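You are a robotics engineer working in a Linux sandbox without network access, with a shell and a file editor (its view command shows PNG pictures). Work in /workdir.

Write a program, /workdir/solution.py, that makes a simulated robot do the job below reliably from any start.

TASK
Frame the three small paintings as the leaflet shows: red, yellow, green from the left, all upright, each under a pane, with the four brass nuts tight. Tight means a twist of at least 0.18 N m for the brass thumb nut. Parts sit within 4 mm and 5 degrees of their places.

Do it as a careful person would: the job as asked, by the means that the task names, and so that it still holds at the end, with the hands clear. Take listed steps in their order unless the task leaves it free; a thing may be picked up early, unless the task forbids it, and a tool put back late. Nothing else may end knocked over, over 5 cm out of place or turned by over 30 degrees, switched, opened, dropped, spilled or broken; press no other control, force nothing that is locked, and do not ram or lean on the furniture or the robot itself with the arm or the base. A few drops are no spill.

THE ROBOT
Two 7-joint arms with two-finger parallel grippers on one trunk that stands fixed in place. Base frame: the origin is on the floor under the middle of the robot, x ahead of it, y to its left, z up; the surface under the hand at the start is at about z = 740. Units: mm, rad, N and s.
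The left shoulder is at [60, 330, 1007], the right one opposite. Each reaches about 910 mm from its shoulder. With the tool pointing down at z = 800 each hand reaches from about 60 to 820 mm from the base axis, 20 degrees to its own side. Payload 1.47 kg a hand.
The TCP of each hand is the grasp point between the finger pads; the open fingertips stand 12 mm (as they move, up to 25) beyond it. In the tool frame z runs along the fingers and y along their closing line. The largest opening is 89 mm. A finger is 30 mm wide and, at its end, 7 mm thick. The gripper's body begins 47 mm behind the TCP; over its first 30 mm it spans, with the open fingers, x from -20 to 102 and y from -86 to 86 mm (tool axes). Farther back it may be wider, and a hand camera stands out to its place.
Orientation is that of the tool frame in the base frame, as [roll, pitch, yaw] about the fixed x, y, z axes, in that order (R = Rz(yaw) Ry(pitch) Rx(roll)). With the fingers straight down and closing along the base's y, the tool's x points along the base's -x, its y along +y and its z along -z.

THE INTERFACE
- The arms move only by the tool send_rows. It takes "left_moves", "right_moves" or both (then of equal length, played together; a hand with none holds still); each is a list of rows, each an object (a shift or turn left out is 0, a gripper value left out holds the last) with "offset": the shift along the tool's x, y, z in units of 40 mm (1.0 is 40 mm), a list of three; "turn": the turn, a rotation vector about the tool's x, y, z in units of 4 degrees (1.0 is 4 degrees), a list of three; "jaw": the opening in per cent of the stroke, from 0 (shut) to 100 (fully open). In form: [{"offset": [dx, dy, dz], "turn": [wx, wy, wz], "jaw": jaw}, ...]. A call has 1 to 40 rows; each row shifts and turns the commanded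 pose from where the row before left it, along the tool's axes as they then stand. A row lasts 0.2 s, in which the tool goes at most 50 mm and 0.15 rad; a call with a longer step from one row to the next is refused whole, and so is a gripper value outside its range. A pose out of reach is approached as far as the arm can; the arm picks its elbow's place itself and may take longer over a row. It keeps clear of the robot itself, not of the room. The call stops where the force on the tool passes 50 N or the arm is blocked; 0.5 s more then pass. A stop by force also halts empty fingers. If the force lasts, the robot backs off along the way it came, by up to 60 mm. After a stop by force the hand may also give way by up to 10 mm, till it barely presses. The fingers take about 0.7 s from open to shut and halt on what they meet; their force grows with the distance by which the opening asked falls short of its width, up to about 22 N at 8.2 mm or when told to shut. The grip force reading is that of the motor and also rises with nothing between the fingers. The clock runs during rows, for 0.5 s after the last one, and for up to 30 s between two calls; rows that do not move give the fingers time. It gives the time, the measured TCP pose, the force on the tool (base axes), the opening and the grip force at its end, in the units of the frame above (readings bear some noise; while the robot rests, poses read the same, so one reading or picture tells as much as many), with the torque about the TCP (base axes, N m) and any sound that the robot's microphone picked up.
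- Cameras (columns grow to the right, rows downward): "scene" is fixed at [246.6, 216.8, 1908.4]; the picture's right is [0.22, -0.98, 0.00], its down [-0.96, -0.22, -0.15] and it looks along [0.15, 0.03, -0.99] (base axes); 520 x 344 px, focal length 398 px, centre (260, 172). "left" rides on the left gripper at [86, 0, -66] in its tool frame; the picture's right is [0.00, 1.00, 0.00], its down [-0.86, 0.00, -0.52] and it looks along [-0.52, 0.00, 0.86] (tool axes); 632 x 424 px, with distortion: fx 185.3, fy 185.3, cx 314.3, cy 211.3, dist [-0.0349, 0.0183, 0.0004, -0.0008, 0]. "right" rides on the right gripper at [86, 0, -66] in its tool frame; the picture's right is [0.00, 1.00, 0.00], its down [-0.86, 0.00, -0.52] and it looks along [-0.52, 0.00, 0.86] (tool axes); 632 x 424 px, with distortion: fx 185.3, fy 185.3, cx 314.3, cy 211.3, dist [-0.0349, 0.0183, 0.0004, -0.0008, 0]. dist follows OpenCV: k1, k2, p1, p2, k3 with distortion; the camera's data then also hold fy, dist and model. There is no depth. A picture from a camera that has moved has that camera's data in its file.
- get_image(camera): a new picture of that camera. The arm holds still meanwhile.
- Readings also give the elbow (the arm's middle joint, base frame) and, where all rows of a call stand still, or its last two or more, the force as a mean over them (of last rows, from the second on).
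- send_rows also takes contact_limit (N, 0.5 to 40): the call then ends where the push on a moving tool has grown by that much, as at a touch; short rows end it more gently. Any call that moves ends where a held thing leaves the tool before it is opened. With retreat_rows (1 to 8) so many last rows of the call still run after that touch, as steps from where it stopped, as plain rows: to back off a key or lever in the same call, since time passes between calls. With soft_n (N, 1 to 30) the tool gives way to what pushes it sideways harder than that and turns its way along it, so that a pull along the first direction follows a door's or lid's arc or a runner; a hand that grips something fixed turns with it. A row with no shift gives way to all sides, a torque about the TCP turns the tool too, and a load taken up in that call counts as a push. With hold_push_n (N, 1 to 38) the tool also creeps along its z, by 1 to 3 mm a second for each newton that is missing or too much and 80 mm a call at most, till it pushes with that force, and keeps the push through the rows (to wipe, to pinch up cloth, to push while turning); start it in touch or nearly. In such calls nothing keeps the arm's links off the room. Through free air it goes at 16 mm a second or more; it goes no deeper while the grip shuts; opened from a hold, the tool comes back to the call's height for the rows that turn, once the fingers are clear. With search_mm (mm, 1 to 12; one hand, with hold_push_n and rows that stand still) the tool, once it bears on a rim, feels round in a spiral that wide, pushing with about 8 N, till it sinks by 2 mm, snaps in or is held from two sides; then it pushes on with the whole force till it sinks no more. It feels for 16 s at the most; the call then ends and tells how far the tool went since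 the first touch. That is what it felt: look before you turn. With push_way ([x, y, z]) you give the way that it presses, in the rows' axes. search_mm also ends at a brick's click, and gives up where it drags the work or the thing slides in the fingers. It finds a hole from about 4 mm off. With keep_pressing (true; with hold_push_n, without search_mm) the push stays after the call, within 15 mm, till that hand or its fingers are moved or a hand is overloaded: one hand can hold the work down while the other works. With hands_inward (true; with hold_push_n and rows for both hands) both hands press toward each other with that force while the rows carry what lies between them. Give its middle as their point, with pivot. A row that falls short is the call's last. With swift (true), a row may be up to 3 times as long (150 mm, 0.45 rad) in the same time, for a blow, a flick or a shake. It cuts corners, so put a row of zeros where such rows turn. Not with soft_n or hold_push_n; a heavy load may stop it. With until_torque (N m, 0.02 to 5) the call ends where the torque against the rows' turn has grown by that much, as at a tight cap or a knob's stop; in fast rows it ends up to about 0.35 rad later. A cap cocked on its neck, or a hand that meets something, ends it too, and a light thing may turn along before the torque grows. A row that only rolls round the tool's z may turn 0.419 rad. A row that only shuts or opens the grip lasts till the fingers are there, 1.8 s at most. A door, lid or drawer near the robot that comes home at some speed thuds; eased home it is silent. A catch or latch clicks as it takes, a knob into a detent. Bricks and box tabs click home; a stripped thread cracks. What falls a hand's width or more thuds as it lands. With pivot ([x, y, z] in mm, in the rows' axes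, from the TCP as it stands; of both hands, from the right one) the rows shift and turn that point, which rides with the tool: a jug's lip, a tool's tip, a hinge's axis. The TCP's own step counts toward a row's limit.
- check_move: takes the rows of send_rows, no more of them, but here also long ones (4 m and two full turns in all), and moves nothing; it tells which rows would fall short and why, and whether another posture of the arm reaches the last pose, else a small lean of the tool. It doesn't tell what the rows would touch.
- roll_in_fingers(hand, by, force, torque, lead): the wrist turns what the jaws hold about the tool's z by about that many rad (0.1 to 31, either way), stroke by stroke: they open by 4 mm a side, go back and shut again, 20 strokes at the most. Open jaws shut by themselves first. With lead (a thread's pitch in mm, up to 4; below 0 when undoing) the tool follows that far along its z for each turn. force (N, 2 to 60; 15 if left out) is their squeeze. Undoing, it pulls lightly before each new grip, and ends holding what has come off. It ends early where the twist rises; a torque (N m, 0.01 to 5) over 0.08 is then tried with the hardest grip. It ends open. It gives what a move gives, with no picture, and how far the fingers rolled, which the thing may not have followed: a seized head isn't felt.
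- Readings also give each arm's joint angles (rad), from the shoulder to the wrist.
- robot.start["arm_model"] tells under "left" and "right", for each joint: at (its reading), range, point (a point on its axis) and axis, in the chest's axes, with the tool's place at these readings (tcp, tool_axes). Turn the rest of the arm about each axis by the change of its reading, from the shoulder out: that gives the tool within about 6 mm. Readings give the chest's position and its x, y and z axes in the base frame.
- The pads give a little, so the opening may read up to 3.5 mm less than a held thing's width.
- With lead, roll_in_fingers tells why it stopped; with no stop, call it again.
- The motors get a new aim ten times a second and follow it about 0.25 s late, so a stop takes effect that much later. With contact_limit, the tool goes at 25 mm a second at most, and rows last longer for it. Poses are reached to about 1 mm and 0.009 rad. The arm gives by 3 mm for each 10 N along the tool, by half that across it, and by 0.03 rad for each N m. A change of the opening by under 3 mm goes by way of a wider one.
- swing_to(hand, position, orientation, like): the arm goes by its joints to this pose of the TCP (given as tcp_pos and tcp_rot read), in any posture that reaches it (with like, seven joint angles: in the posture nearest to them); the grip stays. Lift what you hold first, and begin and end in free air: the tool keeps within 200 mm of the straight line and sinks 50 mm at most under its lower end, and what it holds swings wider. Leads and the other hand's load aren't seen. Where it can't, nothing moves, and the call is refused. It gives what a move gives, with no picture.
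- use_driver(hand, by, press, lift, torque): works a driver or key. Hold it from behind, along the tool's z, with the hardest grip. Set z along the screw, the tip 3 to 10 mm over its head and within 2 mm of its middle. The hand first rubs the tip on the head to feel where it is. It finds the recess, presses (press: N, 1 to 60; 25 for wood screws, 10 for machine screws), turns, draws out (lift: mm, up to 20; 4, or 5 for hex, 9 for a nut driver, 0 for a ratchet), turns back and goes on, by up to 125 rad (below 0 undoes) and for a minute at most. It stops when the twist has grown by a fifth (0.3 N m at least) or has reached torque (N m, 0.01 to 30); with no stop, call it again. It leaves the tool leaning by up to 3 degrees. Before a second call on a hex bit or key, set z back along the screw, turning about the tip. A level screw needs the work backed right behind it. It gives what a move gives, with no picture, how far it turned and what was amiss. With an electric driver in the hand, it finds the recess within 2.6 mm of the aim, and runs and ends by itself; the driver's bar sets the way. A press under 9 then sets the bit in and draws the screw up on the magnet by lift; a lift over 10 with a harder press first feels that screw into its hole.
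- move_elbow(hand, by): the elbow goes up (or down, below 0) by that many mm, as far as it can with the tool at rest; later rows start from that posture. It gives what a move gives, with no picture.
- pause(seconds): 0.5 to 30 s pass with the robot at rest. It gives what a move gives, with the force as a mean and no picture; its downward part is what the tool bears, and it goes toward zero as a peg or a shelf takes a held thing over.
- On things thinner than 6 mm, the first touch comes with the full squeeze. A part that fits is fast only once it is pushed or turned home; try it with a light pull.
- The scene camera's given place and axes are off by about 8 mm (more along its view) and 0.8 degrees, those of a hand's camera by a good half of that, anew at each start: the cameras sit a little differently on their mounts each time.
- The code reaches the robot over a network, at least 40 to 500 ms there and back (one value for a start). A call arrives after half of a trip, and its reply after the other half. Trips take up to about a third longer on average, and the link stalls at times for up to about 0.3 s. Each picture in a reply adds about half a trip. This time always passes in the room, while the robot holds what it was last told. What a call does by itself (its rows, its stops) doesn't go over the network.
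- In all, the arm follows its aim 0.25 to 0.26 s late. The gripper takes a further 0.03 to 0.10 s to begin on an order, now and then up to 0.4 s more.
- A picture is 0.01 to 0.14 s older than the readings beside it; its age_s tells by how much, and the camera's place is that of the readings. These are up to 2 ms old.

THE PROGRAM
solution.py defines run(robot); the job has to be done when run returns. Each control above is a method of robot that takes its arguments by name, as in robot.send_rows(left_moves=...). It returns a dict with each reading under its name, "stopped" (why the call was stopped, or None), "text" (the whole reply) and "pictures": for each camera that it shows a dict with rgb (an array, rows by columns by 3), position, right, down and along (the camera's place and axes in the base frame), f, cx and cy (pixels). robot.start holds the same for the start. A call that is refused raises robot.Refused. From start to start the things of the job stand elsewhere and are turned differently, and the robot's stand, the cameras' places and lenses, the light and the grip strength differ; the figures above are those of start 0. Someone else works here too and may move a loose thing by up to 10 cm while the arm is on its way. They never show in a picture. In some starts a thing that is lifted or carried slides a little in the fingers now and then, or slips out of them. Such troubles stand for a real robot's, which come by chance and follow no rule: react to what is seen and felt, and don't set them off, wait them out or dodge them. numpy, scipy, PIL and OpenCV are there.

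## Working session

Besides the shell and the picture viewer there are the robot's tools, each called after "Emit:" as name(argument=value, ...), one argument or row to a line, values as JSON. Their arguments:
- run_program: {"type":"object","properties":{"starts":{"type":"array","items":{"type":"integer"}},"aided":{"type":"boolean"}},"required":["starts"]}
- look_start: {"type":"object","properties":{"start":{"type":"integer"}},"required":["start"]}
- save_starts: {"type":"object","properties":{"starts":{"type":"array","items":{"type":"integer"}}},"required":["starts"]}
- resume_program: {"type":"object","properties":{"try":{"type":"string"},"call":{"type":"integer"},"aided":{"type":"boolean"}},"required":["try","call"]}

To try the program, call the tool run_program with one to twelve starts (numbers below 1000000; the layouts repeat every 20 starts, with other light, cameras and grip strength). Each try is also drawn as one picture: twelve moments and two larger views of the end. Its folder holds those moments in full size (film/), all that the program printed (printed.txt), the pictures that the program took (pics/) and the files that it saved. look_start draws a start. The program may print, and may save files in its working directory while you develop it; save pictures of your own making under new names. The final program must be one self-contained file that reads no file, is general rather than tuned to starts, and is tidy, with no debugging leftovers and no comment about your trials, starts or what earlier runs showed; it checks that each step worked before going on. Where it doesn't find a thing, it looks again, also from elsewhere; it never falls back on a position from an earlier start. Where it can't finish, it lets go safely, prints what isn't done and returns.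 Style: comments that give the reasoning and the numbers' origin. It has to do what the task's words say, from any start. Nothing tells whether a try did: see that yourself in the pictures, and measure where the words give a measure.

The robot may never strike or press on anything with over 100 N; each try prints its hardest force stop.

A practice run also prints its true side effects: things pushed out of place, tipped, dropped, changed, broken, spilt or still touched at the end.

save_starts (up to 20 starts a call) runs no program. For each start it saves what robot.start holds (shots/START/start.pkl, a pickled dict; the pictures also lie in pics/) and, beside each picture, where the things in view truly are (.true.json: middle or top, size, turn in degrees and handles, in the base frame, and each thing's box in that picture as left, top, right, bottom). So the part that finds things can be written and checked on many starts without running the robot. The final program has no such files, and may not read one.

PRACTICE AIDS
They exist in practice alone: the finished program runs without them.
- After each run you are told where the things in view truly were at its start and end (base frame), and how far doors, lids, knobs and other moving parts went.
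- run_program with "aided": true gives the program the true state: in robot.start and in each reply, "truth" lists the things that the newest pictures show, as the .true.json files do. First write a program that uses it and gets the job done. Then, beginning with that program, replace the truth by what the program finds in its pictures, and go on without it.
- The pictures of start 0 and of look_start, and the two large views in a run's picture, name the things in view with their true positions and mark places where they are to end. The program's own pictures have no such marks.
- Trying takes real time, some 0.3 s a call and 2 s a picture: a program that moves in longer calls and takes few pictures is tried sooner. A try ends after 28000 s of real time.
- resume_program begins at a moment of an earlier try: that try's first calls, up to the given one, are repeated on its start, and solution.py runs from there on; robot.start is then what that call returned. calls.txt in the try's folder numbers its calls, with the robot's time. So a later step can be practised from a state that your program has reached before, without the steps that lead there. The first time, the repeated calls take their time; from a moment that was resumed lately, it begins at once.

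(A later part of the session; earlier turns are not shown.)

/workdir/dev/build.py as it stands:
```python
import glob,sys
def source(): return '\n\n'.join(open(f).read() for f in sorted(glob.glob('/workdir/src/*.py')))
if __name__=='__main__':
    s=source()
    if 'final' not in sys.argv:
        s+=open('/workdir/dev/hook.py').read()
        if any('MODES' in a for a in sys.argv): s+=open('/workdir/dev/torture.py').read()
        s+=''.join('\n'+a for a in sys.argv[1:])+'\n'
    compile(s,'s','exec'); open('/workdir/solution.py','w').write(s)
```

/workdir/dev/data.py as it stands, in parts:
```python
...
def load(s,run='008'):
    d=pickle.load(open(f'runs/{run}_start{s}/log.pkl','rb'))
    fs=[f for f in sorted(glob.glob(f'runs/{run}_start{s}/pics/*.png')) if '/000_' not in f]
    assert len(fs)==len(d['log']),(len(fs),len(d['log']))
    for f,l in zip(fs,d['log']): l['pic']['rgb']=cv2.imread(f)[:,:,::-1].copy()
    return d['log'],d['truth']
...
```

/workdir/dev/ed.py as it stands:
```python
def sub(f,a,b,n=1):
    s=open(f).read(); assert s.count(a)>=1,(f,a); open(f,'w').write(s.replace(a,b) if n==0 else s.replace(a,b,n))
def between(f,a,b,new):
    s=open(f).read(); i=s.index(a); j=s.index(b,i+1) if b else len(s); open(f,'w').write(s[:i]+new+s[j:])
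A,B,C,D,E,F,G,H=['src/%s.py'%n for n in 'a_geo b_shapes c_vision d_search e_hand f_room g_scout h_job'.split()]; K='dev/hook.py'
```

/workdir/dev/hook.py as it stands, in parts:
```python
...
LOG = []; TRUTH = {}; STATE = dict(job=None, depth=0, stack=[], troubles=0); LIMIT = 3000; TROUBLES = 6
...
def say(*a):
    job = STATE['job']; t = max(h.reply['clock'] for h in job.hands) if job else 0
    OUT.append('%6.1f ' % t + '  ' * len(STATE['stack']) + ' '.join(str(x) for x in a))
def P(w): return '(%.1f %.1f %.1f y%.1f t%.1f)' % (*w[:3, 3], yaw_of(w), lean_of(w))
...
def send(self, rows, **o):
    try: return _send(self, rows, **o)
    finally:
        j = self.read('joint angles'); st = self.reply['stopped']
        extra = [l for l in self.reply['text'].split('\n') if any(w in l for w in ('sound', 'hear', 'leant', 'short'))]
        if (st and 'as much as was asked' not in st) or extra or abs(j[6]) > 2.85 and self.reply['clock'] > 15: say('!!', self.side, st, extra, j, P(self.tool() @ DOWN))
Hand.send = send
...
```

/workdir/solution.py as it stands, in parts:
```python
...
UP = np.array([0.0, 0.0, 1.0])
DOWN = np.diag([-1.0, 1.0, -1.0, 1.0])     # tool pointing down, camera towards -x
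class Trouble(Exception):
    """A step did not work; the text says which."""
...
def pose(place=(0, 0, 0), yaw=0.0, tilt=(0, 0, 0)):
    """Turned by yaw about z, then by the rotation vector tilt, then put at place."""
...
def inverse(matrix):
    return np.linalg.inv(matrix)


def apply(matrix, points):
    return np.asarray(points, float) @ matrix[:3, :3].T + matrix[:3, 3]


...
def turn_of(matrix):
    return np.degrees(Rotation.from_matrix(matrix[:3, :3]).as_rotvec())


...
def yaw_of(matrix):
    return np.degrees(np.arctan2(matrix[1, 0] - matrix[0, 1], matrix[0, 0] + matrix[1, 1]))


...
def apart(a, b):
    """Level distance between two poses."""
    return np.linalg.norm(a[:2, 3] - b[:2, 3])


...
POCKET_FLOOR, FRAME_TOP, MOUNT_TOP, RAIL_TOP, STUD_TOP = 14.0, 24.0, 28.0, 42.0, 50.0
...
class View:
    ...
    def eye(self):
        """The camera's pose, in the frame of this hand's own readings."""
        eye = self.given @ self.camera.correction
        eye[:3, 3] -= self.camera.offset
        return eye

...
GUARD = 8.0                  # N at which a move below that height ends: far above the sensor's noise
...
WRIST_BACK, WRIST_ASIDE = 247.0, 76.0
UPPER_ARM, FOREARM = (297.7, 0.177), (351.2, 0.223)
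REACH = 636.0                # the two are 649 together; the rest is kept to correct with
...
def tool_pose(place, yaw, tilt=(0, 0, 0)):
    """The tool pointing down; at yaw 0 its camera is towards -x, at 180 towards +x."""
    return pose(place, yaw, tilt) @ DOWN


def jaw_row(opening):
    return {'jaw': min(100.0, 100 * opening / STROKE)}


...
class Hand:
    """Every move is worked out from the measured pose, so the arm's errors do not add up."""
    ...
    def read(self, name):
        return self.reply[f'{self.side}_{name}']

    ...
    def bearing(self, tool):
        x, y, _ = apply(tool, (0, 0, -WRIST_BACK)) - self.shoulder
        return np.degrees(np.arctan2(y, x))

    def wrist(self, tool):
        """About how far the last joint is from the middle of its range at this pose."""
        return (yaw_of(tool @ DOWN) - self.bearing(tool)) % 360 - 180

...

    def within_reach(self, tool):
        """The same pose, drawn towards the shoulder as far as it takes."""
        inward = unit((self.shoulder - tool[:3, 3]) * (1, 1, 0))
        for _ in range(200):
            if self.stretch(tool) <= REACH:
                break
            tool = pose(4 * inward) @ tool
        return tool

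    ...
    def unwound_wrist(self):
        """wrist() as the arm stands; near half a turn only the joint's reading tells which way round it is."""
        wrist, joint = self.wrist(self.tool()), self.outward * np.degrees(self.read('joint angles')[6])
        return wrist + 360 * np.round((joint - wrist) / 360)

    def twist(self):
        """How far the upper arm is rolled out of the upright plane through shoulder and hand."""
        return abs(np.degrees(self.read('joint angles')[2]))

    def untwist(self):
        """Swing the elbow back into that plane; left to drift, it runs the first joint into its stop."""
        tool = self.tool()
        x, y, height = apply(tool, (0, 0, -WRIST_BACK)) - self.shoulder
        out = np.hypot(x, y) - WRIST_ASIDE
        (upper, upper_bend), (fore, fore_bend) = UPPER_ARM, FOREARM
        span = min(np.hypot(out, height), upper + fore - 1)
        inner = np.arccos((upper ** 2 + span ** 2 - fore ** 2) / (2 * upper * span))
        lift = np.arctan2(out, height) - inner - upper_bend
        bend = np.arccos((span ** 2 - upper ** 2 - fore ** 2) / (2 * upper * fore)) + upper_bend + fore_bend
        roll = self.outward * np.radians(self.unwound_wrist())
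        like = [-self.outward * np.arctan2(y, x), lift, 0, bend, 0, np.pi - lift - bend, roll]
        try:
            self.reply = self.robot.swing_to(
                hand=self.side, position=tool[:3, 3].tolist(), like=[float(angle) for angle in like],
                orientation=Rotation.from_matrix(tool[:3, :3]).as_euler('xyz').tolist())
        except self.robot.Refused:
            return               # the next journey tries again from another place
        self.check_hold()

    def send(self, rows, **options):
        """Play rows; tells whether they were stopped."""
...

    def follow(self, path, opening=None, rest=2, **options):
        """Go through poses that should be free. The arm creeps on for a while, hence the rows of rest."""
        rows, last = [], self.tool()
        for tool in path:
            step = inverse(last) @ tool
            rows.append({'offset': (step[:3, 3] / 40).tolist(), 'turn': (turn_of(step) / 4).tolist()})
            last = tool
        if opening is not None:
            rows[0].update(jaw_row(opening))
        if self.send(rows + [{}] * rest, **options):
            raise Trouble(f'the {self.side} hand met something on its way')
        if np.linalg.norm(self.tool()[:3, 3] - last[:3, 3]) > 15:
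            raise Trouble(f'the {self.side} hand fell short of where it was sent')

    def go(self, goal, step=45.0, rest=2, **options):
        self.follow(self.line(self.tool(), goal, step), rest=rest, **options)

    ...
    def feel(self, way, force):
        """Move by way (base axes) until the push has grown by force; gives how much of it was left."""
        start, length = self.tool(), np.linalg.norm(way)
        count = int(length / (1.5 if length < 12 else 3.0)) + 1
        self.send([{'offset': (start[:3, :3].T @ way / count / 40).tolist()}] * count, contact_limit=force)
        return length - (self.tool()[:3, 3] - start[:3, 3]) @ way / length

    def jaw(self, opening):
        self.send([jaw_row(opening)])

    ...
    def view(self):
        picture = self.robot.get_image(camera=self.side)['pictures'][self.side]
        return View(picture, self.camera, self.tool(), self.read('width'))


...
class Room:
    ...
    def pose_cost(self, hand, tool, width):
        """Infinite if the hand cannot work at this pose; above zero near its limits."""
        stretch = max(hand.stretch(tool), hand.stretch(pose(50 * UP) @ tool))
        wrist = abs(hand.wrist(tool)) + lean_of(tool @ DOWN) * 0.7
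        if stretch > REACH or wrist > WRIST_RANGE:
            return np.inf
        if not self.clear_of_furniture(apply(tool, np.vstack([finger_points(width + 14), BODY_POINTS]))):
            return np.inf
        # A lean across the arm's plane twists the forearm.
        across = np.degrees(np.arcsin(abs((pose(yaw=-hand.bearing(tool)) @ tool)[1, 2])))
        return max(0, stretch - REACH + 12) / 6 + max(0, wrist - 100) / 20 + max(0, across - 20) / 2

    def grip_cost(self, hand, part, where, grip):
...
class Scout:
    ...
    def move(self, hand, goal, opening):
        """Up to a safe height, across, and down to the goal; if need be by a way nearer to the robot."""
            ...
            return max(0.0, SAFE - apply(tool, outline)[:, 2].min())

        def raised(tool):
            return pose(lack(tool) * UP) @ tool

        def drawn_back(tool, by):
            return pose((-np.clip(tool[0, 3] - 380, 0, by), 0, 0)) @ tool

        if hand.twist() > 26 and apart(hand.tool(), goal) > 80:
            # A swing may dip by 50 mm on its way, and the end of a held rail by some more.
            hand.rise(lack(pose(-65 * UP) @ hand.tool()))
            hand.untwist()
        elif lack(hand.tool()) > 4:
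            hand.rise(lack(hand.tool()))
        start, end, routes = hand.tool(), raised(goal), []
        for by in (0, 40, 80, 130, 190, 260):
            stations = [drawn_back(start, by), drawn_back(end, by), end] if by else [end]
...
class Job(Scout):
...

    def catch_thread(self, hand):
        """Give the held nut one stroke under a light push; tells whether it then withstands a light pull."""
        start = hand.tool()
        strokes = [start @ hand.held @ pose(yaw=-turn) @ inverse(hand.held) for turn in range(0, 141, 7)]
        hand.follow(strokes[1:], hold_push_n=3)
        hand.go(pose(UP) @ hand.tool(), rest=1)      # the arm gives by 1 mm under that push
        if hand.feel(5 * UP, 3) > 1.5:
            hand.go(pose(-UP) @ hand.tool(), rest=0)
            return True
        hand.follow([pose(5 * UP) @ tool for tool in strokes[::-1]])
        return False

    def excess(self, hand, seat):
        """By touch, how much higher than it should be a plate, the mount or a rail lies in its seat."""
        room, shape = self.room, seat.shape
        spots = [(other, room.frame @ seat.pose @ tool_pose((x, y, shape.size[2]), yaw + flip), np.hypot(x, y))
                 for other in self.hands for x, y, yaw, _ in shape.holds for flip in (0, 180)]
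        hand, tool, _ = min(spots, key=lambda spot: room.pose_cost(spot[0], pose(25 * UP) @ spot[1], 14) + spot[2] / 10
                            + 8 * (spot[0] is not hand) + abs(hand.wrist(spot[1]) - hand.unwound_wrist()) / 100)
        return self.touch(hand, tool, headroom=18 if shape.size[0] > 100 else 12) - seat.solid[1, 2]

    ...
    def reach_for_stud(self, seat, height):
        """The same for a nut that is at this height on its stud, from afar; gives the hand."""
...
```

```bash
cd /workdir && grep -h NUTTEST runs/025_start4[234]/trace.txt | cut -c1-260
python - <<'E'
exec(open('dev/ed.py').read())
between(E,'    def twist(self):','        try:\n            self.reply = self.robot.swing_to(','''    def twist(self):
        """How far the arm is rolled out of the upright plane through shoulder and hand.

        A tool that leans sideways needs up to 60 degrees of the forearm's roll.
        """
        upper_arm, forearm = abs(np.degrees(self.read('joint angles')))[[2, 4]]
        return max(upper_arm, forearm - 60)

    def untwist(self):
        """Swing the arm back into that plane; left to drift, it runs the first or the last joint into its stop."""
        tool = self.tool()
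        lift, bend, nod = self.posture(tool)
        turn, roll = self.outward * np.radians([-self.bearing(tool), self.unwound_wrist()])
        like = [turn, lift, 0, bend, 0, nod, roll]
''')
sub(E,'''    def within_reach(self, tool):''','''    def posture(self, tool):
        """How far shoulder, elbow and wrist are bent (rad), with the arm in the upright plane through the hand."""
        ahead, _, up = (pose(yaw=-self.bearing(tool)) @ tool)[:3, 2]
        lean = np.arctan2(ahead, -up)
        x, y, z = apply(tool, (0, 0, -WRIST_BACK)) - self.shoulder
        out, height = np.hypot(x, y) - WRIST_ASIDE * np.cos(lean), z - WRIST_ASIDE * np.sin(lean)
        (upper, upper_bend), (fore, fore_bend) = UPPER_ARM, FOREARM
        span = np.clip(np.hypot(out, height), fore - upper + 1, fore + upper - 1)
        inner = np.arccos((upper ** 2 + span ** 2 - fore ** 2) / (2 * upper * span))
        lift = np.arctan2(out, height) - inner - upper_bend
        bend = np.arccos((span ** 2 - upper ** 2 - fore ** 2) / (2 * upper * fore)) + upper_bend + fore_bend
        return lift, bend, np.pi - lift - bend - lean

    def within_reach(self, tool):''')
between(E,'    def follow(self, path','    def go(self, goal','''    def rows(self, path):
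        steps = [inverse(before) @ after for before, after in zip([self.tool()] + path, path)]
        return [{'offset': (step[:3, 3] / 40).tolist(), 'turn': (turn_of(step) / 4).tolist()} for step in steps]

    def follow(self, path, opening=None, rest=2, **options):
        """Go through poses that should be free. The arm creeps on for a while, hence the rows of rest."""
        rows = self.rows(path)
        if opening is not None:
            rows[0].update(jaw_row(opening))
        if self.send(rows + [{}] * rest, **options):
            raise Trouble(f'the {self.side} hand met something on its way')
        if np.linalg.norm(self.tool()[:3, 3] - path[-1][:3, 3]) > 15:
            raise Trouble(f'the {self.side} hand fell short of where it was sent')

''')
sub(F,'''        # A lean across the arm's plane twists the forearm.
        across = np.degrees(np.arcsin(abs((pose(yaw=-hand.bearing(tool)) @ tool)[1, 2])))
        return max(0, stretch - REACH + 12) / 6 + max(0, wrist - 100) / 20 + max(0, across - 20) / 2
''','''        # A lean across the arm's plane twists the forearm. One away from the shoulder straightens the
        # wrist, and past straight the forearm may roll right over.
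        across = np.degrees(np.arcsin(abs((pose(yaw=-hand.bearing(tool)) @ tool)[1, 2])))
        awkward = max(0, across - 20) / 2 + np.clip(15 - np.degrees(hand.posture(tool)[2]), 0, 45) / 3
        return max(0, stretch - REACH + 12) / 6 + max(0, wrist - 100) / 20 + awkward
''')
sub(G,'''        if hand.twist() > 26 and apart(hand.tool(), goal) > 80:''','''        if hand.twist() > (26 if apart(hand.tool(), goal) > 80 else 70):''')
between(H,'    def catch_thread(self, hand):','    def excess(self','''    def catch_thread(self, hand):
        """Give the held nut one stroke under a light push; tells whether it then withstands a light pull.

        A stroke that is cut short may have caught too, so the pull comes before any other move.
        """
        start = hand.tool()
        stroke = [start @ hand.held @ pose(yaw=-turn) @ inverse(hand.held) for turn in range(7, 141, 7)]
        hand.send(hand.rows(stroke) + [{}] * 2, hold_push_n=3, contact_limit=2 * GUARD)
        hand.go(pose(UP) @ hand.tool(), rest=1)      # the arm gives by 1 mm under that push
        if hand.feel(5 * UP, 3) > 1.5:
            hand.go(pose(-UP) @ hand.tool(), rest=0)
            return True
        hand.go(pose(5 * UP) @ start, contact_limit=GUARD)
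        return False

''')
sub(K,"""        if (st and 'as much as was asked' not in st)""","""        if 'catch_thread' in STATE['stack'] and 'hold_push_n' in o: say('stroke', st, self.read('wrist_force'), j)
        if abs(j[4]) > 1.3 or j[5] < 0.1: say('WRIST', self.side, j, P(self.tool() @ DOWN))
        if (st and 'as much as was asked' not in st)""")
E
cat > dev/nuttest.py <<'E'
_do3 = Job.do
def do(self):
    _do3(self)
    if len(self.room.filled) < 15: return
    STATE['troubles'] = 0
    for k, seat in enumerate(self.room.filled[-4:]):
        hand = self.reach_for_stud(seat, RAIL_TOP); hand.jaw(0); hand.send([{}] * 4)
        def truth():
            ts = self.robot.get_image(camera='scene').get('truth') or []; c = apply(self.room.frame @ seat.pose, 7 * UP)
            hand.view(); ts = LOG[-1]['truth'] or []
            return [(t['name'][:5], t['yaw']) for t in ts if t['name'] == 'frame back' or 'nut' in t['name'] and np.linalg.norm(c - t['centre']) < 8]
        t0, a, y0 = hand.read('torque')[2], truth(), yaw_of(hand.tool() @ DOWN)
        st = hand.send([{'turn': [0, 0, (-1.0 if k % 2 == 0 else 1.0) / 2]}] * 25, until_torque=0.18 if k % 2 == 0 else 0.22)
        say('NUTTEST', 'undo' if k % 2 == 0 else 'tighten', hand.side, st, 'T %.2f hand %.1f' % (hand.read('torque')[2] - t0, (yaw_of(hand.tool() @ DOWN) - y0 + 180) % 360 - 180), a, truth()); hand.jaw(40)
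Job.do = do
E
sed -i "/camera='scene'/s/ts = self.robot.get_image(camera='scene').get('truth') or \[\]; //" dev/nuttest.py; cat dev/nuttest.py | sed -n 8,10p
python dev/build.py final; awk 'length>120' solution.py | wc -l
python - <<'E'
exec(open('/workdir/solution.py').read())
import pickle,re,glob
class R: start=pickle.load(open('/workdir/shots/2/start.pkl','rb'))
np.set_printoptions(precision=2,suppress=True)
m=R.start['arm_model']
def fk(side,q):
    a=m[side]; T=np.eye(4)
    for q0,qq,p,ax in zip(a['at'],q,a['point'],a['axis']):
        Rr=Rotation.from_rotvec(np.array(ax)*(qq-q0)).as_matrix(); S=np.eye(4); S[:3,:3]=Rr; S[:3,3]=p-Rr@p; T=T@S
    E=np.eye(4); E[:3,:3]=np.array(a['tool_axes']).T; E[:3,3]=a['tcp']; return pose(R.start['chest position'])@T@E
for side in ('left','right'):
    h=Hand(R,side)
    for lean in (0,20,45,-20,-45):
        t=pose((450,100*h.outward,800)); b=h.bearing(tool_pose(t[:3,3],0))
        t=t@pose(yaw=b)@pose(tilt=(0,-lean,0))@tool_pose((0,0,0),150)
        l,be,n=h.posture(t); turn,roll=h.outward*np.radians([-h.bearing(t),h.wrist(t)])
        e=inverse(t)@fk(side,[turn,l,0,be,0,n,roll]); print(side,lean,np.array([l,be,n]),e[:3,3],turn_of(e))
E
```

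```text
1921.7 NUTTEST undo left [-0.23, -0.12, -0.22, -0.21, -0.06, -0.1, -0.2, -0.24, -0.19, -0.19, -0.06, -0.07, -0.15, -0.12] [('frame', 159.0), ('brass', 73.0)] [('frame', 159.0), ('brass', 76.0)]
1963.7 NUTTEST tighten left [0.03, -0.02, -0.08, -0.09, -0.11, 0.01, 0.09, 0.03, 0.13, 0.11, 0.28, 0.21, 0.25, 0.2] [('frame', 159.0), ('brass', -149.0)] [('frame', 159.0), ('brass', -150.0)]
2002.6 NUTTEST undo left [-0.1, -0.11, -0.1, -0.03, 0.04, -0.06, 0.06, 0.04, 0.01, 0.04, 0.08, 0.0, -0.13, -0.09] [('frame', 159.0), ('brass', -13.0)] [('frame', 159.0), ('brass', -13.0)]
2046.4 NUTTEST tighten left [0.13, 0.02, 0.12, 0.07, 0.1, 0.08, 0.08, 0.12, 0.16, -0.02, 0.06, 0.0, -0.03, 0.03] [('frame', 159.0), ('brass', 43.0)] [('frame', 159.0), ('brass', 39.0)]
1907.7 NUTTEST undo left [0.03, 0.12, 0.13, -0.07, -0.18, -0.11, -0.17, -0.19, -0.29, -0.42, -0.46, -0.4, -0.39, -0.26] [('frame', 16.0), ('brass', 130.0)] [('frame', 16.0), ('brass', 132.0)]
1946.2 NUTTEST tighten left [0.31, 0.23, 0.23, 0.24, 0.13, 0.2, 0.19, 0.17, 0.19, 0.13, 0.15, 0.17, 0.09, 0.02] [('frame', 16.0), ('brass', -110.0)] [('frame', 16.0), ('brass', -110.0)]
1987.9 NUTTEST undo left [-0.14, -0.06, -0.14, -0.07, -0.12, -0.1, -0.03, -0.07, 0.0, -0.06, -0.03, -0.02, 0.03, 0.02] [('frame', 16.0), ('brass', 141.0)] [('frame', 16.0), ('brass', 144.0)]
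2033.4 NUTTEST tighten left [0.16, 0.23, 0.34, 0.3, 0.31, 0.33, 0.28, 0.25, 0.33, 0.18, 0.21, 0.21, 0.23, 0.22] [('frame', 16.0), ('brass', -98.0)] [('frame', 16.0), ('brass', -101.0)]
1958.8 NUTTEST undo left [-0.11, -0.19, -0.07, -0.13, -0.06, -0.05, -0.07, -0.18, -0.24, -0.25, -0.24, -0.37, -0.35, -0.28] [('frame', 13.0), ('brass', -55.0)] [('frame', 13.0), ('brass', -54.0)]
2007.2 NUTTEST tighten left [0.06, 0.02, 0.02, 0.04, 0.0, 0.03, -0.04, 0.08, -0.02, -0.01, -0.05, -0.02, -0.09, -0.11] [('frame', 13.0), ('brass', 123.0)] [('frame', 13.0), ('brass', 123.0)]
2056.1 NUTTEST undo left [-0.21, -0.3, -0.24, -0.21, -0.15, -0.2, -0.18, -0.16, -0.2, -0.18, -0.2, -0.07, -0.07, -0.11] [('frame', 13.0), ('brass', 154.0)] [('frame', 13.0), ('brass', 158.0)]
2102.7 NUTTEST tighten left [0.08, 0.09, 0.05, 0.1, 0.08, 0.04, -0.04, 0.01, -0.01, 0.12, 0.18, 0.15, 0.29, 0.16] [('frame', 13.0), ('brass', 74.0)] [('frame', 13.0), ('brass', 73.0)]
        def truth():
            c = apply(self.room.frame @ seat.pose, 7 * UP)
            hand.view(); ts = LOG[-1]['truth'] or []
0
left 0 [0.22 2.3  0.62] [-0.09 -0.06 -0.01] [ 0.    0.   -0.01]
left 20 [0.13 2.6  0.06] [-0.15 -0.03 -0.07] [ 0.01  0.   -0.01]
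left 45 [ 0.35  2.8  -0.79] [-0.19 -0.   -0.17] [ 0.01  0.   -0.  ]
left -20 [0.44 1.93 1.12] [-0.03 -0.11  0.01] [-0.    0.   -0.01]
left -45 [0.83 1.37 1.73] [ 0.06 -0.16 -0.  ] [-0.    0.   -0.01]
right 0 [0.22 2.3  0.62] [ 0.02  0.05 -0.05] [0.01 0.   0.  ]
right 20 [0.13 2.61 0.05] [-0.02  0.06 -0.1 ] [0.01 0.   0.  ]
right 45 [ 0.35  2.8  -0.8 ] [-0.04  0.06 -0.19] [0. 0. 0.]
right -20 [0.44 1.93 1.12] [ 0.08  0.03 -0.01] [0.01 0.   0.  ]
right -45 [0.83 1.37 1.73] [ 0.16 -0.   -0.01] [0.01 0.   0.01]
```

```bash
cd /workdir; python dev/build.py "MODES=['nuts','full']; LIMIT=3600" "$(cat dev/nuttest.py)"
```

```text
(no output)
```

Emit:
run_program(
  starts=[102,122,103,105,107,110,113,116,118,119],
  aided=true,
)

```text
start 102: the program ran to its end; ended at 1760 s after 772 calls; force stops 0; side effects: none; picture: runs/027_start102/film.png
truly, at the start (base frame, mm): frame back middle [447.0, 140.0, 765.0], turned 159.0 degrees; red painting middle [485.0, -175.0, 757.0], turned -90.0 degrees; acrylic pane middle [590.0, -88.0, 756.0], turned -90.0 degrees; yellow painting middle [485.0, -262.0, 757.0], turned -90.0 degrees; acrylic pane middle [590.0, -175.0, 756.0], turned -90.0 degrees; green painting middle [485.0, -88.0, 757.0], turned -90.0 degrees; acrylic pane middle [590.0, -262.0, 756.0], turned -90.0 degrees; window mount middle [489.0, 395.0, 756.0], turned 5.0 degrees; short frame rail middle [407.0, -120.0, 757.0], turned -90.0 degrees; long frame rail middle [443.0, 522.0, 761.0], turned -170.0 degrees; short frame rail middle [333.0, -82.0, 757.0], turned -92.0 degrees; long frame rail middle [499.0, 617.0, 753.0], turned -9.0 degrees; brass thumb nut middle [407.0, -230.0, 753.0], turned 90.0 degrees; brass thumb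 nut middle [376.0, -386.0, 747.0], turned -159.0 degrees; brass thumb nut middle [334.0, -211.0, 753.0], turned 2.0 degrees; brass thumb nut middle [308.0, -350.0, 747.0], turned -108.0 degrees
truly, at the end (base frame, mm): frame back middle [446.0, 140.0, 765.0], turned 159.0 degrees; red painting middle [371.0, 169.0, 757.0], turned -21.0 degrees; acrylic pane middle [371.0, 169.0, 762.0], turned 159.0 degrees; yellow painting middle [446.0, 140.0, 757.0], turned -21.0 degrees; acrylic pane middle [447.0, 140.0, 762.0], turned -21.0 degrees; green painting middle [523.0, 110.0, 757.0], turned -21.0 degrees; acrylic pane middle [523.0, 110.0, 762.0], turned -21.0 degrees; window mount middle [448.0, 140.0, 767.0], turned -21.0 degrees; short frame rail middle [571.0, 92.0, 776.0], turned -111.0 degrees; long frame rail middle [467.0, 196.0, 776.0], turned 159.0 degrees; short frame rail middle [322.0, 188.0, 776.0], turned 69.0 degrees; long frame rail middle [426.0, 84.0, 776.0], turned -21.0 degrees; brass thumb nut middle [301.0, 132.0, 789.0], turned 83.0 degrees; brass thumb nut middle [549.0, 36.0, 789.0], turned -69.0 degrees; brass thumb nut middle [592.0, 148.0, 789.0], turned 37.0 degrees; brass thumb nut middle [344.0, 244.0, 789.0], turned 0.0 degrees
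MODE full
Trying again: the nut slipped out of the left hand.
Trying again: the fingers got no hold on the nut.
Trying again: the nut slipped out of the left hand.
The three paintings are framed and the four nuts are tight.
1759.8 END real 2311 s

start 122: the program ran to its end; ended at 2013 s after 925 calls; force stops 0; side effects: none; picture: runs/027_start122/film.png
truly, at the start (base frame, mm): frame back middle [447.0, 140.0, 765.0], turned 159.0 degrees; red painting middle [485.0, -175.0, 757.0], turned -90.0 degrees; acrylic pane middle [590.0, -88.0, 756.0], turned -90.0 degrees; yellow painting middle [485.0, -262.0, 757.0], turned -90.0 degrees; acrylic pane middle [590.0, -175.0, 756.0], turned -90.0 degrees; green painting middle [485.0, -88.0, 757.0], turned -90.0 degrees; acrylic pane middle [590.0, -262.0, 756.0], turned -90.0 degrees; window mount middle [490.0, 394.0, 756.0], turned 5.0 degrees; short frame rail middle [407.0, -120.0, 757.0], turned -90.0 degrees; long frame rail middle [444.0, 522.0, 761.0], turned -170.0 degrees; short frame rail middle [333.0, -82.0, 757.0], turned -92.0 degrees; long frame rail middle [499.0, 617.0, 753.0], turned -9.0 degrees; brass thumb nut middle [407.0, -230.0, 753.0], turned 90.0 degrees; brass thumb nut middle [376.0, -386.0, 747.0], turned -159.0 degrees; brass thumb nut middle [334.0, -211.0, 753.0], turned 2.0 degrees; brass thumb nut middle [308.0, -350.0, 747.0], turned -108.0 degrees
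truly, at the end (base frame, mm): frame back middle [445.0, 141.0, 765.0], turned 158.0 degrees; red painting middle [370.0, 171.0, 757.0], turned -22.0 degrees; yellow painting middle [445.0, 141.0, 757.0], turned -22.0 degrees; acrylic pane middle [445.0, 141.0, 762.0], turned -22.0 degrees; green painting middle [521.0, 110.0, 757.0], turned -22.0 degrees; acrylic pane middle [522.0, 110.0, 762.0], turned -22.0 degrees; window mount middle [445.0, 140.0, 767.0], turned -22.0 degrees; short frame rail middle [569.0, 91.0, 776.0], turned -111.0 degrees; long frame rail middle [467.0, 196.0, 776.0], turned 158.0 degrees; short frame rail middle [322.0, 191.0, 776.0], turned 68.0 degrees; long frame rail middle [422.0, 85.0, 776.0], turned -22.0 degrees; brass thumb nut middle [299.0, 135.0, 789.0], turned 69.0 degrees; brass thumb nut middle [591.0, 147.0, 789.0], turned -92.0 degrees; brass thumb nut middle [546.0, 35.0, 789.0], turned 36.0 degrees; brass thumb nut middle [344.0, 246.0, 789.0], turned -7.0 degrees; mount and rail board middle [485.0, 446.0, 747.0], turned -85.0 degrees
MODE full
Trying again: the yellow painting slipped out of the right hand.
Trying again: the short rail slipped out of the left hand.
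Trying again: the nut has moved.
The three paintings are framed and the four nuts are tight.
2012.6 END real 2706 s

start 103: the program ran to its end; ended at 709 s after 346 calls; force stops 0; side effects: none; picture: runs/027_start103/film.png
truly, at the start (base frame, mm): frame back middle [587.0, 112.0, 765.0], turned 16.0 degrees; red painting middle [635.0, -175.0, 757.0], turned -90.0 degrees; acrylic pane middle [740.0, -88.0, 756.0], turned -90.0 degrees; yellow painting middle [635.0, -262.0, 757.0], turned -90.0 degrees; acrylic pane middle [740.0, -175.0, 756.0], turned -90.0 degrees; green painting middle [635.0, -88.0, 757.0], turned -90.0 degrees; acrylic pane middle [740.0, -262.0, 756.0], turned -90.0 degrees; window mount middle [632.0, 405.0, 756.0], turned -3.0 degrees; short frame rail middle [557.0, -120.0, 757.0], turned -90.0 degrees; long frame rail middle [637.0, 512.0, 761.0], turned -3.0 degrees; short frame rail middle [481.0, -82.0, 757.0], turned 86.0 degrees; long frame rail middle [649.0, 627.0, 753.0], turned -17.0 degrees; brass thumb nut middle [557.0, -230.0, 753.0], turned 90.0 degrees; brass thumb nut middle [673.0, -397.0, 747.0], turned 94.0 degrees; brass thumb nut middle [457.0, -264.0, 747.0], turned -25.0 degrees; brass thumb nut middle [529.0, -295.0, 753.0], turned -155.0 degrees
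truly, at the end (base frame, mm): frame back middle [586.0, 112.0, 765.0], turned 16.0 degrees; red painting middle [635.0, -175.0, 757.0], turned -90.0 degrees; acrylic pane middle [740.0, -88.0, 756.0], turned -90.0 degrees; yellow painting middle [635.0, -262.0, 757.0], turned -90.0 degrees; acrylic pane middle [740.0, -175.0, 756.0], turned -90.0 degrees; green painting middle [635.0, -88.0, 757.0], turned -90.0 degrees; acrylic pane middle [740.0, -262.0, 756.0], turned -90.0 degrees; window mount middle [632.0, 405.0, 756.0], turned -3.0 degrees; short frame rail middle [557.0, -120.0, 757.0], turned -90.0 degrees; long frame rail middle [637.0, 512.0, 761.0], turned -3.0 degrees; short frame rail middle [481.0, -82.0, 757.0], turned 86.0 degrees; long frame rail middle [649.0, 627.0, 753.0], turned -17.0 degrees; brass thumb nut middle [442.0, 132.0, 795.0], turned 119.0 degrees; brass thumb nut middle [673.0, -397.0, 747.0], turned 94.0 degrees; brass thumb nut middle [697.0, 206.0, 794.0], turned 179.0 degrees; brass thumb nut middle [475.0, 17.0, 794.0], turned -79.0 degrees
MODE nuts
Trying again: the right hand fell short of where it was sent.
The three paintings are framed and the four nuts are tight.
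 709.1 END real 789 s

start 105: the program ran to its end; ended at 1871 s after 904 calls; force stops 0; side effects: none; picture: runs/027_start105/film.png
truly, at the start (base frame, mm): frame back middle [561.0, 125.0, 765.0], turned -32.0 degrees; red painting middle [585.0, -175.0, 757.0], turned -90.0 degrees; acrylic pane middle [690.0, -88.0, 756.0], turned -90.0 degrees; yellow painting middle [585.0, -262.0, 757.0], turned -90.0 degrees; acrylic pane middle [690.0, -175.0, 756.0], turned -90.0 degrees; green painting middle [585.0, -88.0, 757.0], turned -90.0 degrees; acrylic pane middle [690.0, -262.0, 756.0], turned -90.0 degrees; window mount middle [574.0, 399.0, 756.0], turned -3.0 degrees; short frame rail middle [507.0, -120.0, 757.0], turned -90.0 degrees; long frame rail middle [579.0, 506.0, 761.0], turned -3.0 degrees; short frame rail middle [455.0, -120.0, 757.0], turned -90.0 degrees; long frame rail middle [577.0, 600.0, 756.0], turned 162.0 degrees; brass thumb nut middle [507.0, -230.0, 753.0], turned 90.0 degrees; brass thumb nut middle [490.0, -367.0, 747.0], turned -99.0 degrees; brass thumb nut middle [455.0, -230.0, 753.0], turned 90.0 degrees; brass thumb nut middle [390.0, -316.0, 747.0], turned 90.0 degrees
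truly, at the end (base frame, mm): frame back middle [560.0, 126.0, 765.0], turned -31.0 degrees; red painting middle [491.0, 168.0, 757.0], turned -31.0 degrees; acrylic pane middle [490.0, 167.0, 762.0], turned -31.0 degrees; yellow painting middle [561.0, 125.0, 757.0], turned -31.0 degrees; acrylic pane middle [560.0, 126.0, 762.0], turned -31.0 degrees; green painting middle [630.0, 83.0, 757.0], turned -30.0 degrees; acrylic pane middle [631.0, 83.0, 762.0], turned -31.0 degrees; window mount middle [560.0, 126.0, 767.0], turned -31.0 degrees; short frame rail middle [447.0, 195.0, 776.0], turned 59.0 degrees; long frame rail middle [592.0, 177.0, 776.0], turned -31.0 degrees; short frame rail middle [675.0, 57.0, 776.0], turned -121.0 degrees; long frame rail middle [529.0, 74.0, 776.0], turned 148.0 degrees; brass thumb nut middle [415.0, 144.0, 789.0], turned -163.0 degrees; brass thumb nut middle [643.0, 5.0, 789.0], turned -8.0 degrees; brass thumb nut middle [478.0, 246.0, 789.0], turned 134.0 degrees; brass thumb nut middle [705.0, 108.0, 789.0], turned 153.0 degrees
MODE full
Trying again: the green painting slipped out of the left hand.
Trying again: the short rail slipped out of the left hand.
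Trying again: the short rail slipped out of the left hand.
The three paintings are framed and the four nuts are tight.
1871.0 END real 2375 s

start 107: the program ran to its end; ended at 1397 s after 775 calls; force stops 0; side effects: none; picture: runs/027_start107/film.png
truly, at the start (base frame, mm): frame back middle [575.0, 40.0, 765.0], turned -90.0 degrees; red painting middle [536.0, -266.0, 757.0], turned -88.0 degrees; acrylic pane middle [638.0, -175.0, 756.0], turned -88.0 degrees; yellow painting middle [539.0, -353.0, 757.0], turned -88.0 degrees; acrylic pane middle [641.0, -262.0, 756.0], turned -88.0 degrees; green painting middle [533.0, -179.0, 757.0], turned -88.0 degrees; acrylic pane middle [644.0, -349.0, 756.0], turned -88.0 degrees; window mount middle [539.0, 296.0, 756.0], turned 0.0 degrees; short frame rail middle [405.0, 46.0, 747.0], turned -5.0 degrees; long frame rail middle [600.0, 437.0, 760.0], turned 12.0 degrees; short frame rail middle [354.0, -147.0, 752.0], turned -91.0 degrees; long frame rail middle [500.0, 540.0, 747.0], turned 6.0 degrees; brass thumb nut middle [460.0, -324.0, 753.0], turned 92.0 degrees; brass thumb nut middle [565.0, -473.0, 747.0], turned 86.0 degrees; brass thumb nut middle [408.0, -326.0, 753.0], turned 92.0 degrees; brass thumb nut middle [449.0, -484.0, 747.0], turned -167.0 degrees
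truly, at the end (base frame, mm): frame back middle [575.0, 40.0, 765.0], turned -90.0 degrees; red painting middle [436.0, -27.0, 743.0], turned -89.0 degrees; acrylic pane middle [638.0, -175.0, 756.0], turned -88.0 degrees; yellow painting middle [539.0, -353.0, 757.0], turned -88.0 degrees; acrylic pane middle [641.0, -262.0, 756.0], turned -88.0 degrees; green painting middle [533.0, -179.0, 757.0], turned -88.0 degrees; acrylic pane middle [644.0, -349.0, 756.0], turned -88.0 degrees; window mount middle [539.0, 296.0, 756.0], turned 0.0 degrees; short frame rail middle [405.0, 46.0, 747.0], turned -5.0 degrees; long frame rail middle [600.0, 437.0, 760.0], turned 12.0 degrees; short frame rail middle [354.0, -147.0, 752.0], turned -91.0 degrees; long frame rail middle [500.0, 540.0, 747.0], turned 6.0 degrees; brass thumb nut middle [460.0, -324.0, 753.0], turned 92.0 degrees; brass thumb nut middle [565.0, -473.0, 747.0], turned 86.0 degrees; brass thumb nut middle [408.0, -326.0, 753.0], turned 92.0 degrees; brass thumb nut middle [449.0, -484.0, 747.0], turned -167.0 degrees
MODE full
Trying again: the right hand met something on its way.
Trying again: no red painting is to be found.
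Trying again: no red painting is to be found.
Trying again: no red painting is to be found.
Trying again: no red painting is to be found.
Trying again: no red painting is to be found.
Trying again: no red painting is to be found.
Stopped: no red painting is to be found. Not done: red painting, yellow painting, green painting, pane, pane, pane, window mount, short rail, short rail, long rail, long rail, nut, nut, nut, nut.
1396.5 END real 1573 s

start 110: the program ran to its end; ended at 453 s after 216 calls; force stops 0; side effects: none; picture: runs/027_start110/film.png
truly, at the start (base frame, mm): frame back middle [656.0, 113.0, 765.0], turned -4.0 degrees; red painting middle [635.0, -275.0, 757.0], turned -90.0 degrees; acrylic pane middle [740.0, -188.0, 756.0], turned -90.0 degrees; yellow painting middle [635.0, -362.0, 757.0], turned -90.0 degrees; acrylic pane middle [740.0, -275.0, 756.0], turned -90.0 degrees; green painting middle [635.0, -188.0, 757.0], turned -90.0 degrees; acrylic pane middle [740.0, -362.0, 756.0], turned -90.0 degrees; window mount middle [635.0, 303.0, 756.0], turned 0.0 degrees; short frame rail middle [546.0, -434.0, 747.0], turned -1.0 degrees; long frame rail middle [473.0, 109.0, 752.0], turned 90.0 degrees; short frame rail middle [672.0, -99.0, 753.0], turned 150.0 degrees; long frame rail middle [635.0, 462.0, 761.0], turned 0.0 degrees; brass thumb nut middle [557.0, -330.0, 753.0], turned 90.0 degrees; brass thumb nut middle [557.0, -382.0, 753.0], turned 90.0 degrees; brass thumb nut middle [505.0, -330.0, 753.0], turned 90.0 degrees; brass thumb nut middle [442.0, -336.0, 747.0], turned -57.0 degrees
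truly, at the end (base frame, mm): frame back middle [656.0, 112.0, 765.0], turned -4.0 degrees; red painting middle [635.0, -275.0, 757.0], turned -90.0 degrees; acrylic pane middle [740.0, -188.0, 756.0], turned -90.0 degrees; yellow painting middle [635.0, -362.0, 757.0], turned -90.0 degrees; acrylic pane middle [740.0, -275.0, 756.0], turned -90.0 degrees; green painting middle [635.0, -188.0, 757.0], turned -90.0 degrees; acrylic pane middle [740.0, -362.0, 756.0], turned -90.0 degrees; window mount middle [635.0, 303.0, 756.0], turned 0.0 degrees; short frame rail middle [546.0, -434.0, 747.0], turned -1.0 degrees; long frame rail middle [473.0, 109.0, 752.0], turned 90.0 degrees; short frame rail middle [672.0, -99.0, 753.0], turned 150.0 degrees; long frame rail middle [635.0, 462.0, 761.0], turned 0.0 degrees; brass thumb nut middle [557.0, -330.0, 753.0], turned 90.0 degrees; brass thumb nut middle [557.0, -382.0, 753.0], turned 90.0 degrees; brass thumb nut middle [554.0, -107.0, 747.0], turned -115.0 degrees; brass thumb nut middle [519.0, 61.0, 794.0], turned -175.0 degrees
MODE nuts
Trying again: the right hand fell short of where it was sent.
Trying again: the nut has moved.
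Trying again: the right hand fell short of where it was sent.
Stopped: list.remove(x): x not in list. Not done: red painting, yellow painting, green painting, pane, pane, pane, window mount, short rail, short rail, long rail, long rail, nut, nut, nut.
 453.2 END real 514 s

start 113: the program ran to its end; ended at 2431 s after 1063 calls; force stops 0; side effects: none; picture: runs/027_start113/film.png
truly, at the start (base frame, mm): frame back middle [626.0, 187.0, 765.0], turned -91.0 degrees; red painting middle [585.0, -125.0, 757.0], turned -90.0 degrees; acrylic pane middle [690.0, -38.0, 756.0], turned -90.0 degrees; yellow painting middle [585.0, -212.0, 757.0], turned -90.0 degrees; acrylic pane middle [690.0, -125.0, 756.0], turned -90.0 degrees; green painting middle [585.0, -38.0, 757.0], turned -90.0 degrees; acrylic pane middle [690.0, -212.0, 756.0], turned -90.0 degrees; window mount middle [580.0, 455.0, 756.0], turned 3.0 degrees; short frame rail middle [466.0, -54.0, 757.0], turned -80.0 degrees; long frame rail middle [575.0, 561.0, 761.0], turned 3.0 degrees; short frame rail middle [479.0, 123.0, 747.0], turned 102.0 degrees; long frame rail middle [540.0, 696.0, 748.0], turned -16.0 degrees; brass thumb nut middle [507.0, -180.0, 753.0], turned 90.0 degrees; brass thumb nut middle [500.0, -319.0, 747.0], turned 91.0 degrees; brass thumb nut middle [393.0, -199.0, 747.0], turned 73.0 degrees; brass thumb nut middle [421.0, -275.0, 750.0], turned 69.0 degrees
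truly, at the end (base frame, mm): frame back middle [624.0, 188.0, 765.0], turned -92.0 degrees; red painting middle [626.0, 271.0, 757.0], turned -92.0 degrees; acrylic pane middle [627.0, 270.0, 762.0], turned 89.0 degrees; yellow painting middle [623.0, 189.0, 757.0], turned -92.0 degrees; acrylic pane middle [621.0, 107.0, 762.0], turned -92.0 degrees; green painting middle [621.0, 106.0, 757.0], turned -92.0 degrees; acrylic pane middle [623.0, 188.0, 762.0], turned -92.0 degrees; window mount middle [624.0, 188.0, 767.0], turned -92.0 degrees; short frame rail middle [629.0, 320.0, 776.0], turned -1.0 degrees; long frame rail middle [685.0, 185.0, 776.0], turned -92.0 degrees; short frame rail middle [620.0, 54.0, 776.0], turned 178.0 degrees; long frame rail middle [565.0, 189.0, 776.0], turned -92.0 degrees; brass thumb nut middle [568.0, 323.0, 789.0], turned -168.0 degrees; brass thumb nut middle [680.0, 53.0, 789.0], turned -82.0 degrees; brass thumb nut middle [688.0, 319.0, 789.0], turned 75.0 degrees; brass thumb nut middle [560.0, 57.0, 789.0], turned -155.0 degrees
MODE full
Trying again: the pane slipped out of the right hand.
Trying again: the pane slipped out of the left hand.
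Trying again: a pane was not where it had been.
Trying again: the fingers got no hold on the pane.
Trying again: the fingers got no hold on the pane.
Trying again: the pane slipped out of the right hand.
Trying again: the pane slipped out of the right hand.
Trying again: the short rail has moved.
Trying again: the nut slipped out of the left hand.
The three paintings are framed and the four nuts are tight.
2431.0 END real 3250 s

start 116: the program ran to its end; ended at 697 s after 319 calls; force stops 0; side effects: none; picture: runs/027_start116/film.png
truly, at the start (base frame, mm): frame back middle [454.0, 109.0, 765.0], turned -179.0 degrees; red painting middle [423.0, -141.0, 757.0], turned -88.0 degrees; acrylic pane middle [524.0, -50.0, 756.0], turned -88.0 degrees; yellow painting middle [425.0, -228.0, 757.0], turned -88.0 degrees; acrylic pane middle [527.0, -137.0, 756.0], turned -88.0 degrees; green painting middle [420.0, -54.0, 757.0], turned -88.0 degrees; acrylic pane middle [530.0, -224.0, 756.0], turned -88.0 degrees; window mount middle [416.0, 401.0, 756.0], turned -2.0 degrees; short frame rail middle [343.0, -89.0, 757.0], turned -88.0 degrees; long frame rail middle [469.0, 643.0, 747.0], turned -178.0 degrees; short frame rail middle [318.0, -369.0, 747.0], turned -166.0 degrees; long frame rail middle [422.0, 560.0, 761.0], turned -2.0 degrees; brass thumb nut middle [346.0, -199.0, 753.0], turned 92.0 degrees; brass thumb nut middle [348.0, -251.0, 753.0], turned 92.0 degrees; brass thumb nut middle [294.0, -200.0, 753.0], turned 92.0 degrees; brass thumb nut middle [255.0, -305.0, 747.0], turned -85.0 degrees
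truly, at the end (base frame, mm): frame back middle [454.0, 109.0, 765.0], turned 180.0 degrees; red painting middle [423.0, -141.0, 757.0], turned -88.0 degrees; acrylic pane middle [513.0, -51.0, 756.0], turned -88.0 degrees; yellow painting middle [425.0, -228.0, 757.0], turned -88.0 degrees; acrylic pane middle [527.0, -137.0, 756.0], turned -88.0 degrees; green painting middle [420.0, -54.0, 757.0], turned -88.0 degrees; acrylic pane middle [530.0, -224.0, 756.0], turned -88.0 degrees; window mount middle [416.0, 401.0, 756.0], turned -2.0 degrees; short frame rail middle [629.0, -70.0, 747.0], turned -91.0 degrees; long frame rail middle [469.0, 643.0, 747.0], turned -178.0 degrees; short frame rail middle [318.0, -369.0, 747.0], turned -166.0 degrees; long frame rail middle [422.0, 560.0, 761.0], turned -2.0 degrees; brass thumb nut middle [322.0, 169.0, 795.0], turned -20.0 degrees; brass thumb nut middle [588.0, 168.0, 794.0], turned 90.0 degrees; brass thumb nut middle [587.0, 48.0, 794.0], turned 39.0 degrees; brass thumb nut middle [255.0, -305.0, 747.0], turned -85.0 degrees
MODE nuts
Trying again: the left hand fell short of where it was sent.
Trying again: the nut slipped out of the left hand.
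Trying again: the nut slipped out of the left hand.
The three paintings are framed and the four nuts are tight.
 697.0 END real 769 s

start 118: the program ran to its end; ended at 1829 s after 772 calls; force stops 0; side effects: none; picture: runs/027_start118/film.png
truly, at the start (base frame, mm): frame back middle [571.0, 127.0, 765.0], turned -91.0 degrees; red painting middle [535.0, -175.0, 757.0], turned -90.0 degrees; acrylic pane middle [640.0, -88.0, 756.0], turned -90.0 degrees; yellow painting middle [535.0, -262.0, 757.0], turned -90.0 degrees; acrylic pane middle [640.0, -175.0, 756.0], turned -90.0 degrees; green painting middle [535.0, -88.0, 757.0], turned -90.0 degrees; acrylic pane middle [640.0, -262.0, 756.0], turned -90.0 degrees; window mount middle [527.0, 393.0, 756.0], turned -1.0 degrees; short frame rail middle [400.0, -331.0, 755.0], turned -92.0 degrees; long frame rail middle [491.0, 619.0, 747.0], turned -179.0 degrees; short frame rail middle [397.0, 156.0, 747.0], turned -39.0 degrees; long frame rail middle [531.0, 552.0, 761.0], turned -1.0 degrees; brass thumb nut middle [457.0, -230.0, 753.0], turned 90.0 degrees; brass thumb nut middle [458.0, -295.0, 753.0], turned 37.0 degrees; brass thumb nut middle [405.0, -230.0, 753.0], turned 90.0 degrees; brass thumb nut middle [345.0, -361.0, 747.0], turned 114.0 degrees
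truly, at the end (base frame, mm): frame back middle [567.0, 128.0, 765.0], turned -90.0 degrees; red painting middle [567.0, 209.0, 757.0], turned -90.0 degrees; acrylic pane middle [567.0, 127.0, 762.0], turned -90.0 degrees; yellow painting middle [567.0, 129.0, 757.0], turned -90.0 degrees; acrylic pane middle [567.0, 46.0, 762.0], turned -91.0 degrees; green painting middle [567.0, 46.0, 757.0], turned -90.0 degrees; acrylic pane middle [567.0, 209.0, 762.0], turned -90.0 degrees; window mount middle [567.0, 127.0, 767.0], turned -90.0 degrees; short frame rail middle [567.0, -5.0, 776.0], turned -180.0 degrees; long frame rail middle [507.0, 127.0, 776.0], turned 90.0 degrees; short frame rail middle [567.0, 261.0, 776.0], turned 0.0 degrees; long frame rail middle [627.0, 128.0, 776.0], turned -90.0 degrees; brass thumb nut middle [508.0, 261.0, 789.0], turned -168.0 degrees; brass thumb nut middle [506.0, -5.0, 789.0], turned 5.0 degrees; brass thumb nut middle [628.0, 261.0, 789.0], turned -168.0 degrees; brass thumb nut middle [626.0, -5.0, 789.0], turned -154.0 degrees
MODE full
Trying again: the window mount slipped out of the left hand.
Trying again: the long rail slipped out of the left hand.
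The three paintings are framed and the four nuts are tight.
1829.3 END real 2356 s

start 119: the program ran to its end; ended at 643 s after 342 calls; force stops 0; side effects: none; picture: runs/027_start119/film.png
truly, at the start (base frame, mm): frame back middle [624.0, 141.0, 765.0], turned -96.0 degrees; red painting middle [535.0, -175.0, 757.0], turned -90.0 degrees; acrylic pane middle [640.0, -88.0, 756.0], turned -90.0 degrees; yellow painting middle [535.0, -262.0, 757.0], turned -90.0 degrees; acrylic pane middle [640.0, -175.0, 756.0], turned -90.0 degrees; green painting middle [535.0, -88.0, 757.0], turned -90.0 degrees; acrylic pane middle [640.0, -262.0, 756.0], turned -90.0 degrees; window mount middle [535.0, 403.0, 756.0], turned 0.0 degrees; short frame rail middle [397.0, 71.0, 747.0], turned 121.0 degrees; long frame rail middle [535.0, 510.0, 761.0], turned 0.0 degrees; short frame rail middle [399.0, -92.0, 757.0], turned -177.0 degrees; long frame rail middle [546.0, 641.0, 753.0], turned 28.0 degrees; brass thumb nut middle [457.0, -230.0, 753.0], turned 90.0 degrees; brass thumb nut middle [380.0, -359.0, 747.0], turned 135.0 degrees; brass thumb nut middle [340.0, -227.0, 747.0], turned -77.0 degrees; brass thumb nut middle [404.0, -300.0, 753.0], turned 128.0 degrees
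truly, at the end (base frame, mm): frame back middle [624.0, 142.0, 765.0], turned -96.0 degrees; red painting middle [535.0, -175.0, 757.0], turned -90.0 degrees; acrylic pane middle [640.0, -88.0, 756.0], turned -90.0 degrees; yellow painting middle [535.0, -262.0, 757.0], turned -90.0 degrees; acrylic pane middle [640.0, -175.0, 756.0], turned -90.0 degrees; green painting middle [535.0, -88.0, 757.0], turned -90.0 degrees; acrylic pane middle [640.0, -262.0, 756.0], turned -90.0 degrees; window mount middle [535.0, 403.0, 756.0], turned 0.0 degrees; short frame rail middle [478.0, 50.0, 747.0], turned 90.0 degrees; long frame rail middle [535.0, 510.0, 761.0], turned 0.0 degrees; short frame rail middle [399.0, -92.0, 757.0], turned -177.0 degrees; long frame rail middle [546.0, 641.0, 753.0], turned 28.0 degrees; brass thumb nut middle [578.0, 281.0, 794.0], turned -75.0 degrees; brass thumb nut middle [550.0, 16.0, 794.0], turned 125.0 degrees; brass thumb nut middle [340.0, -227.0, 747.0], turned -77.0 degrees; brass thumb nut middle [698.0, 269.0, 794.0], turned 8.0 degrees
MODE nuts
Trying again: the right hand fell short of where it was sent.
Trying again: the right hand fell short of where it was sent.
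Trying again: the right hand fell short of where it was sent.
Trying again: the right hand fell short of where it was sent.
Trying again: the right hand fell short of where it was sent.
The three paintings are framed and the four nuts are tight.
 643.0 END real 682 s
```

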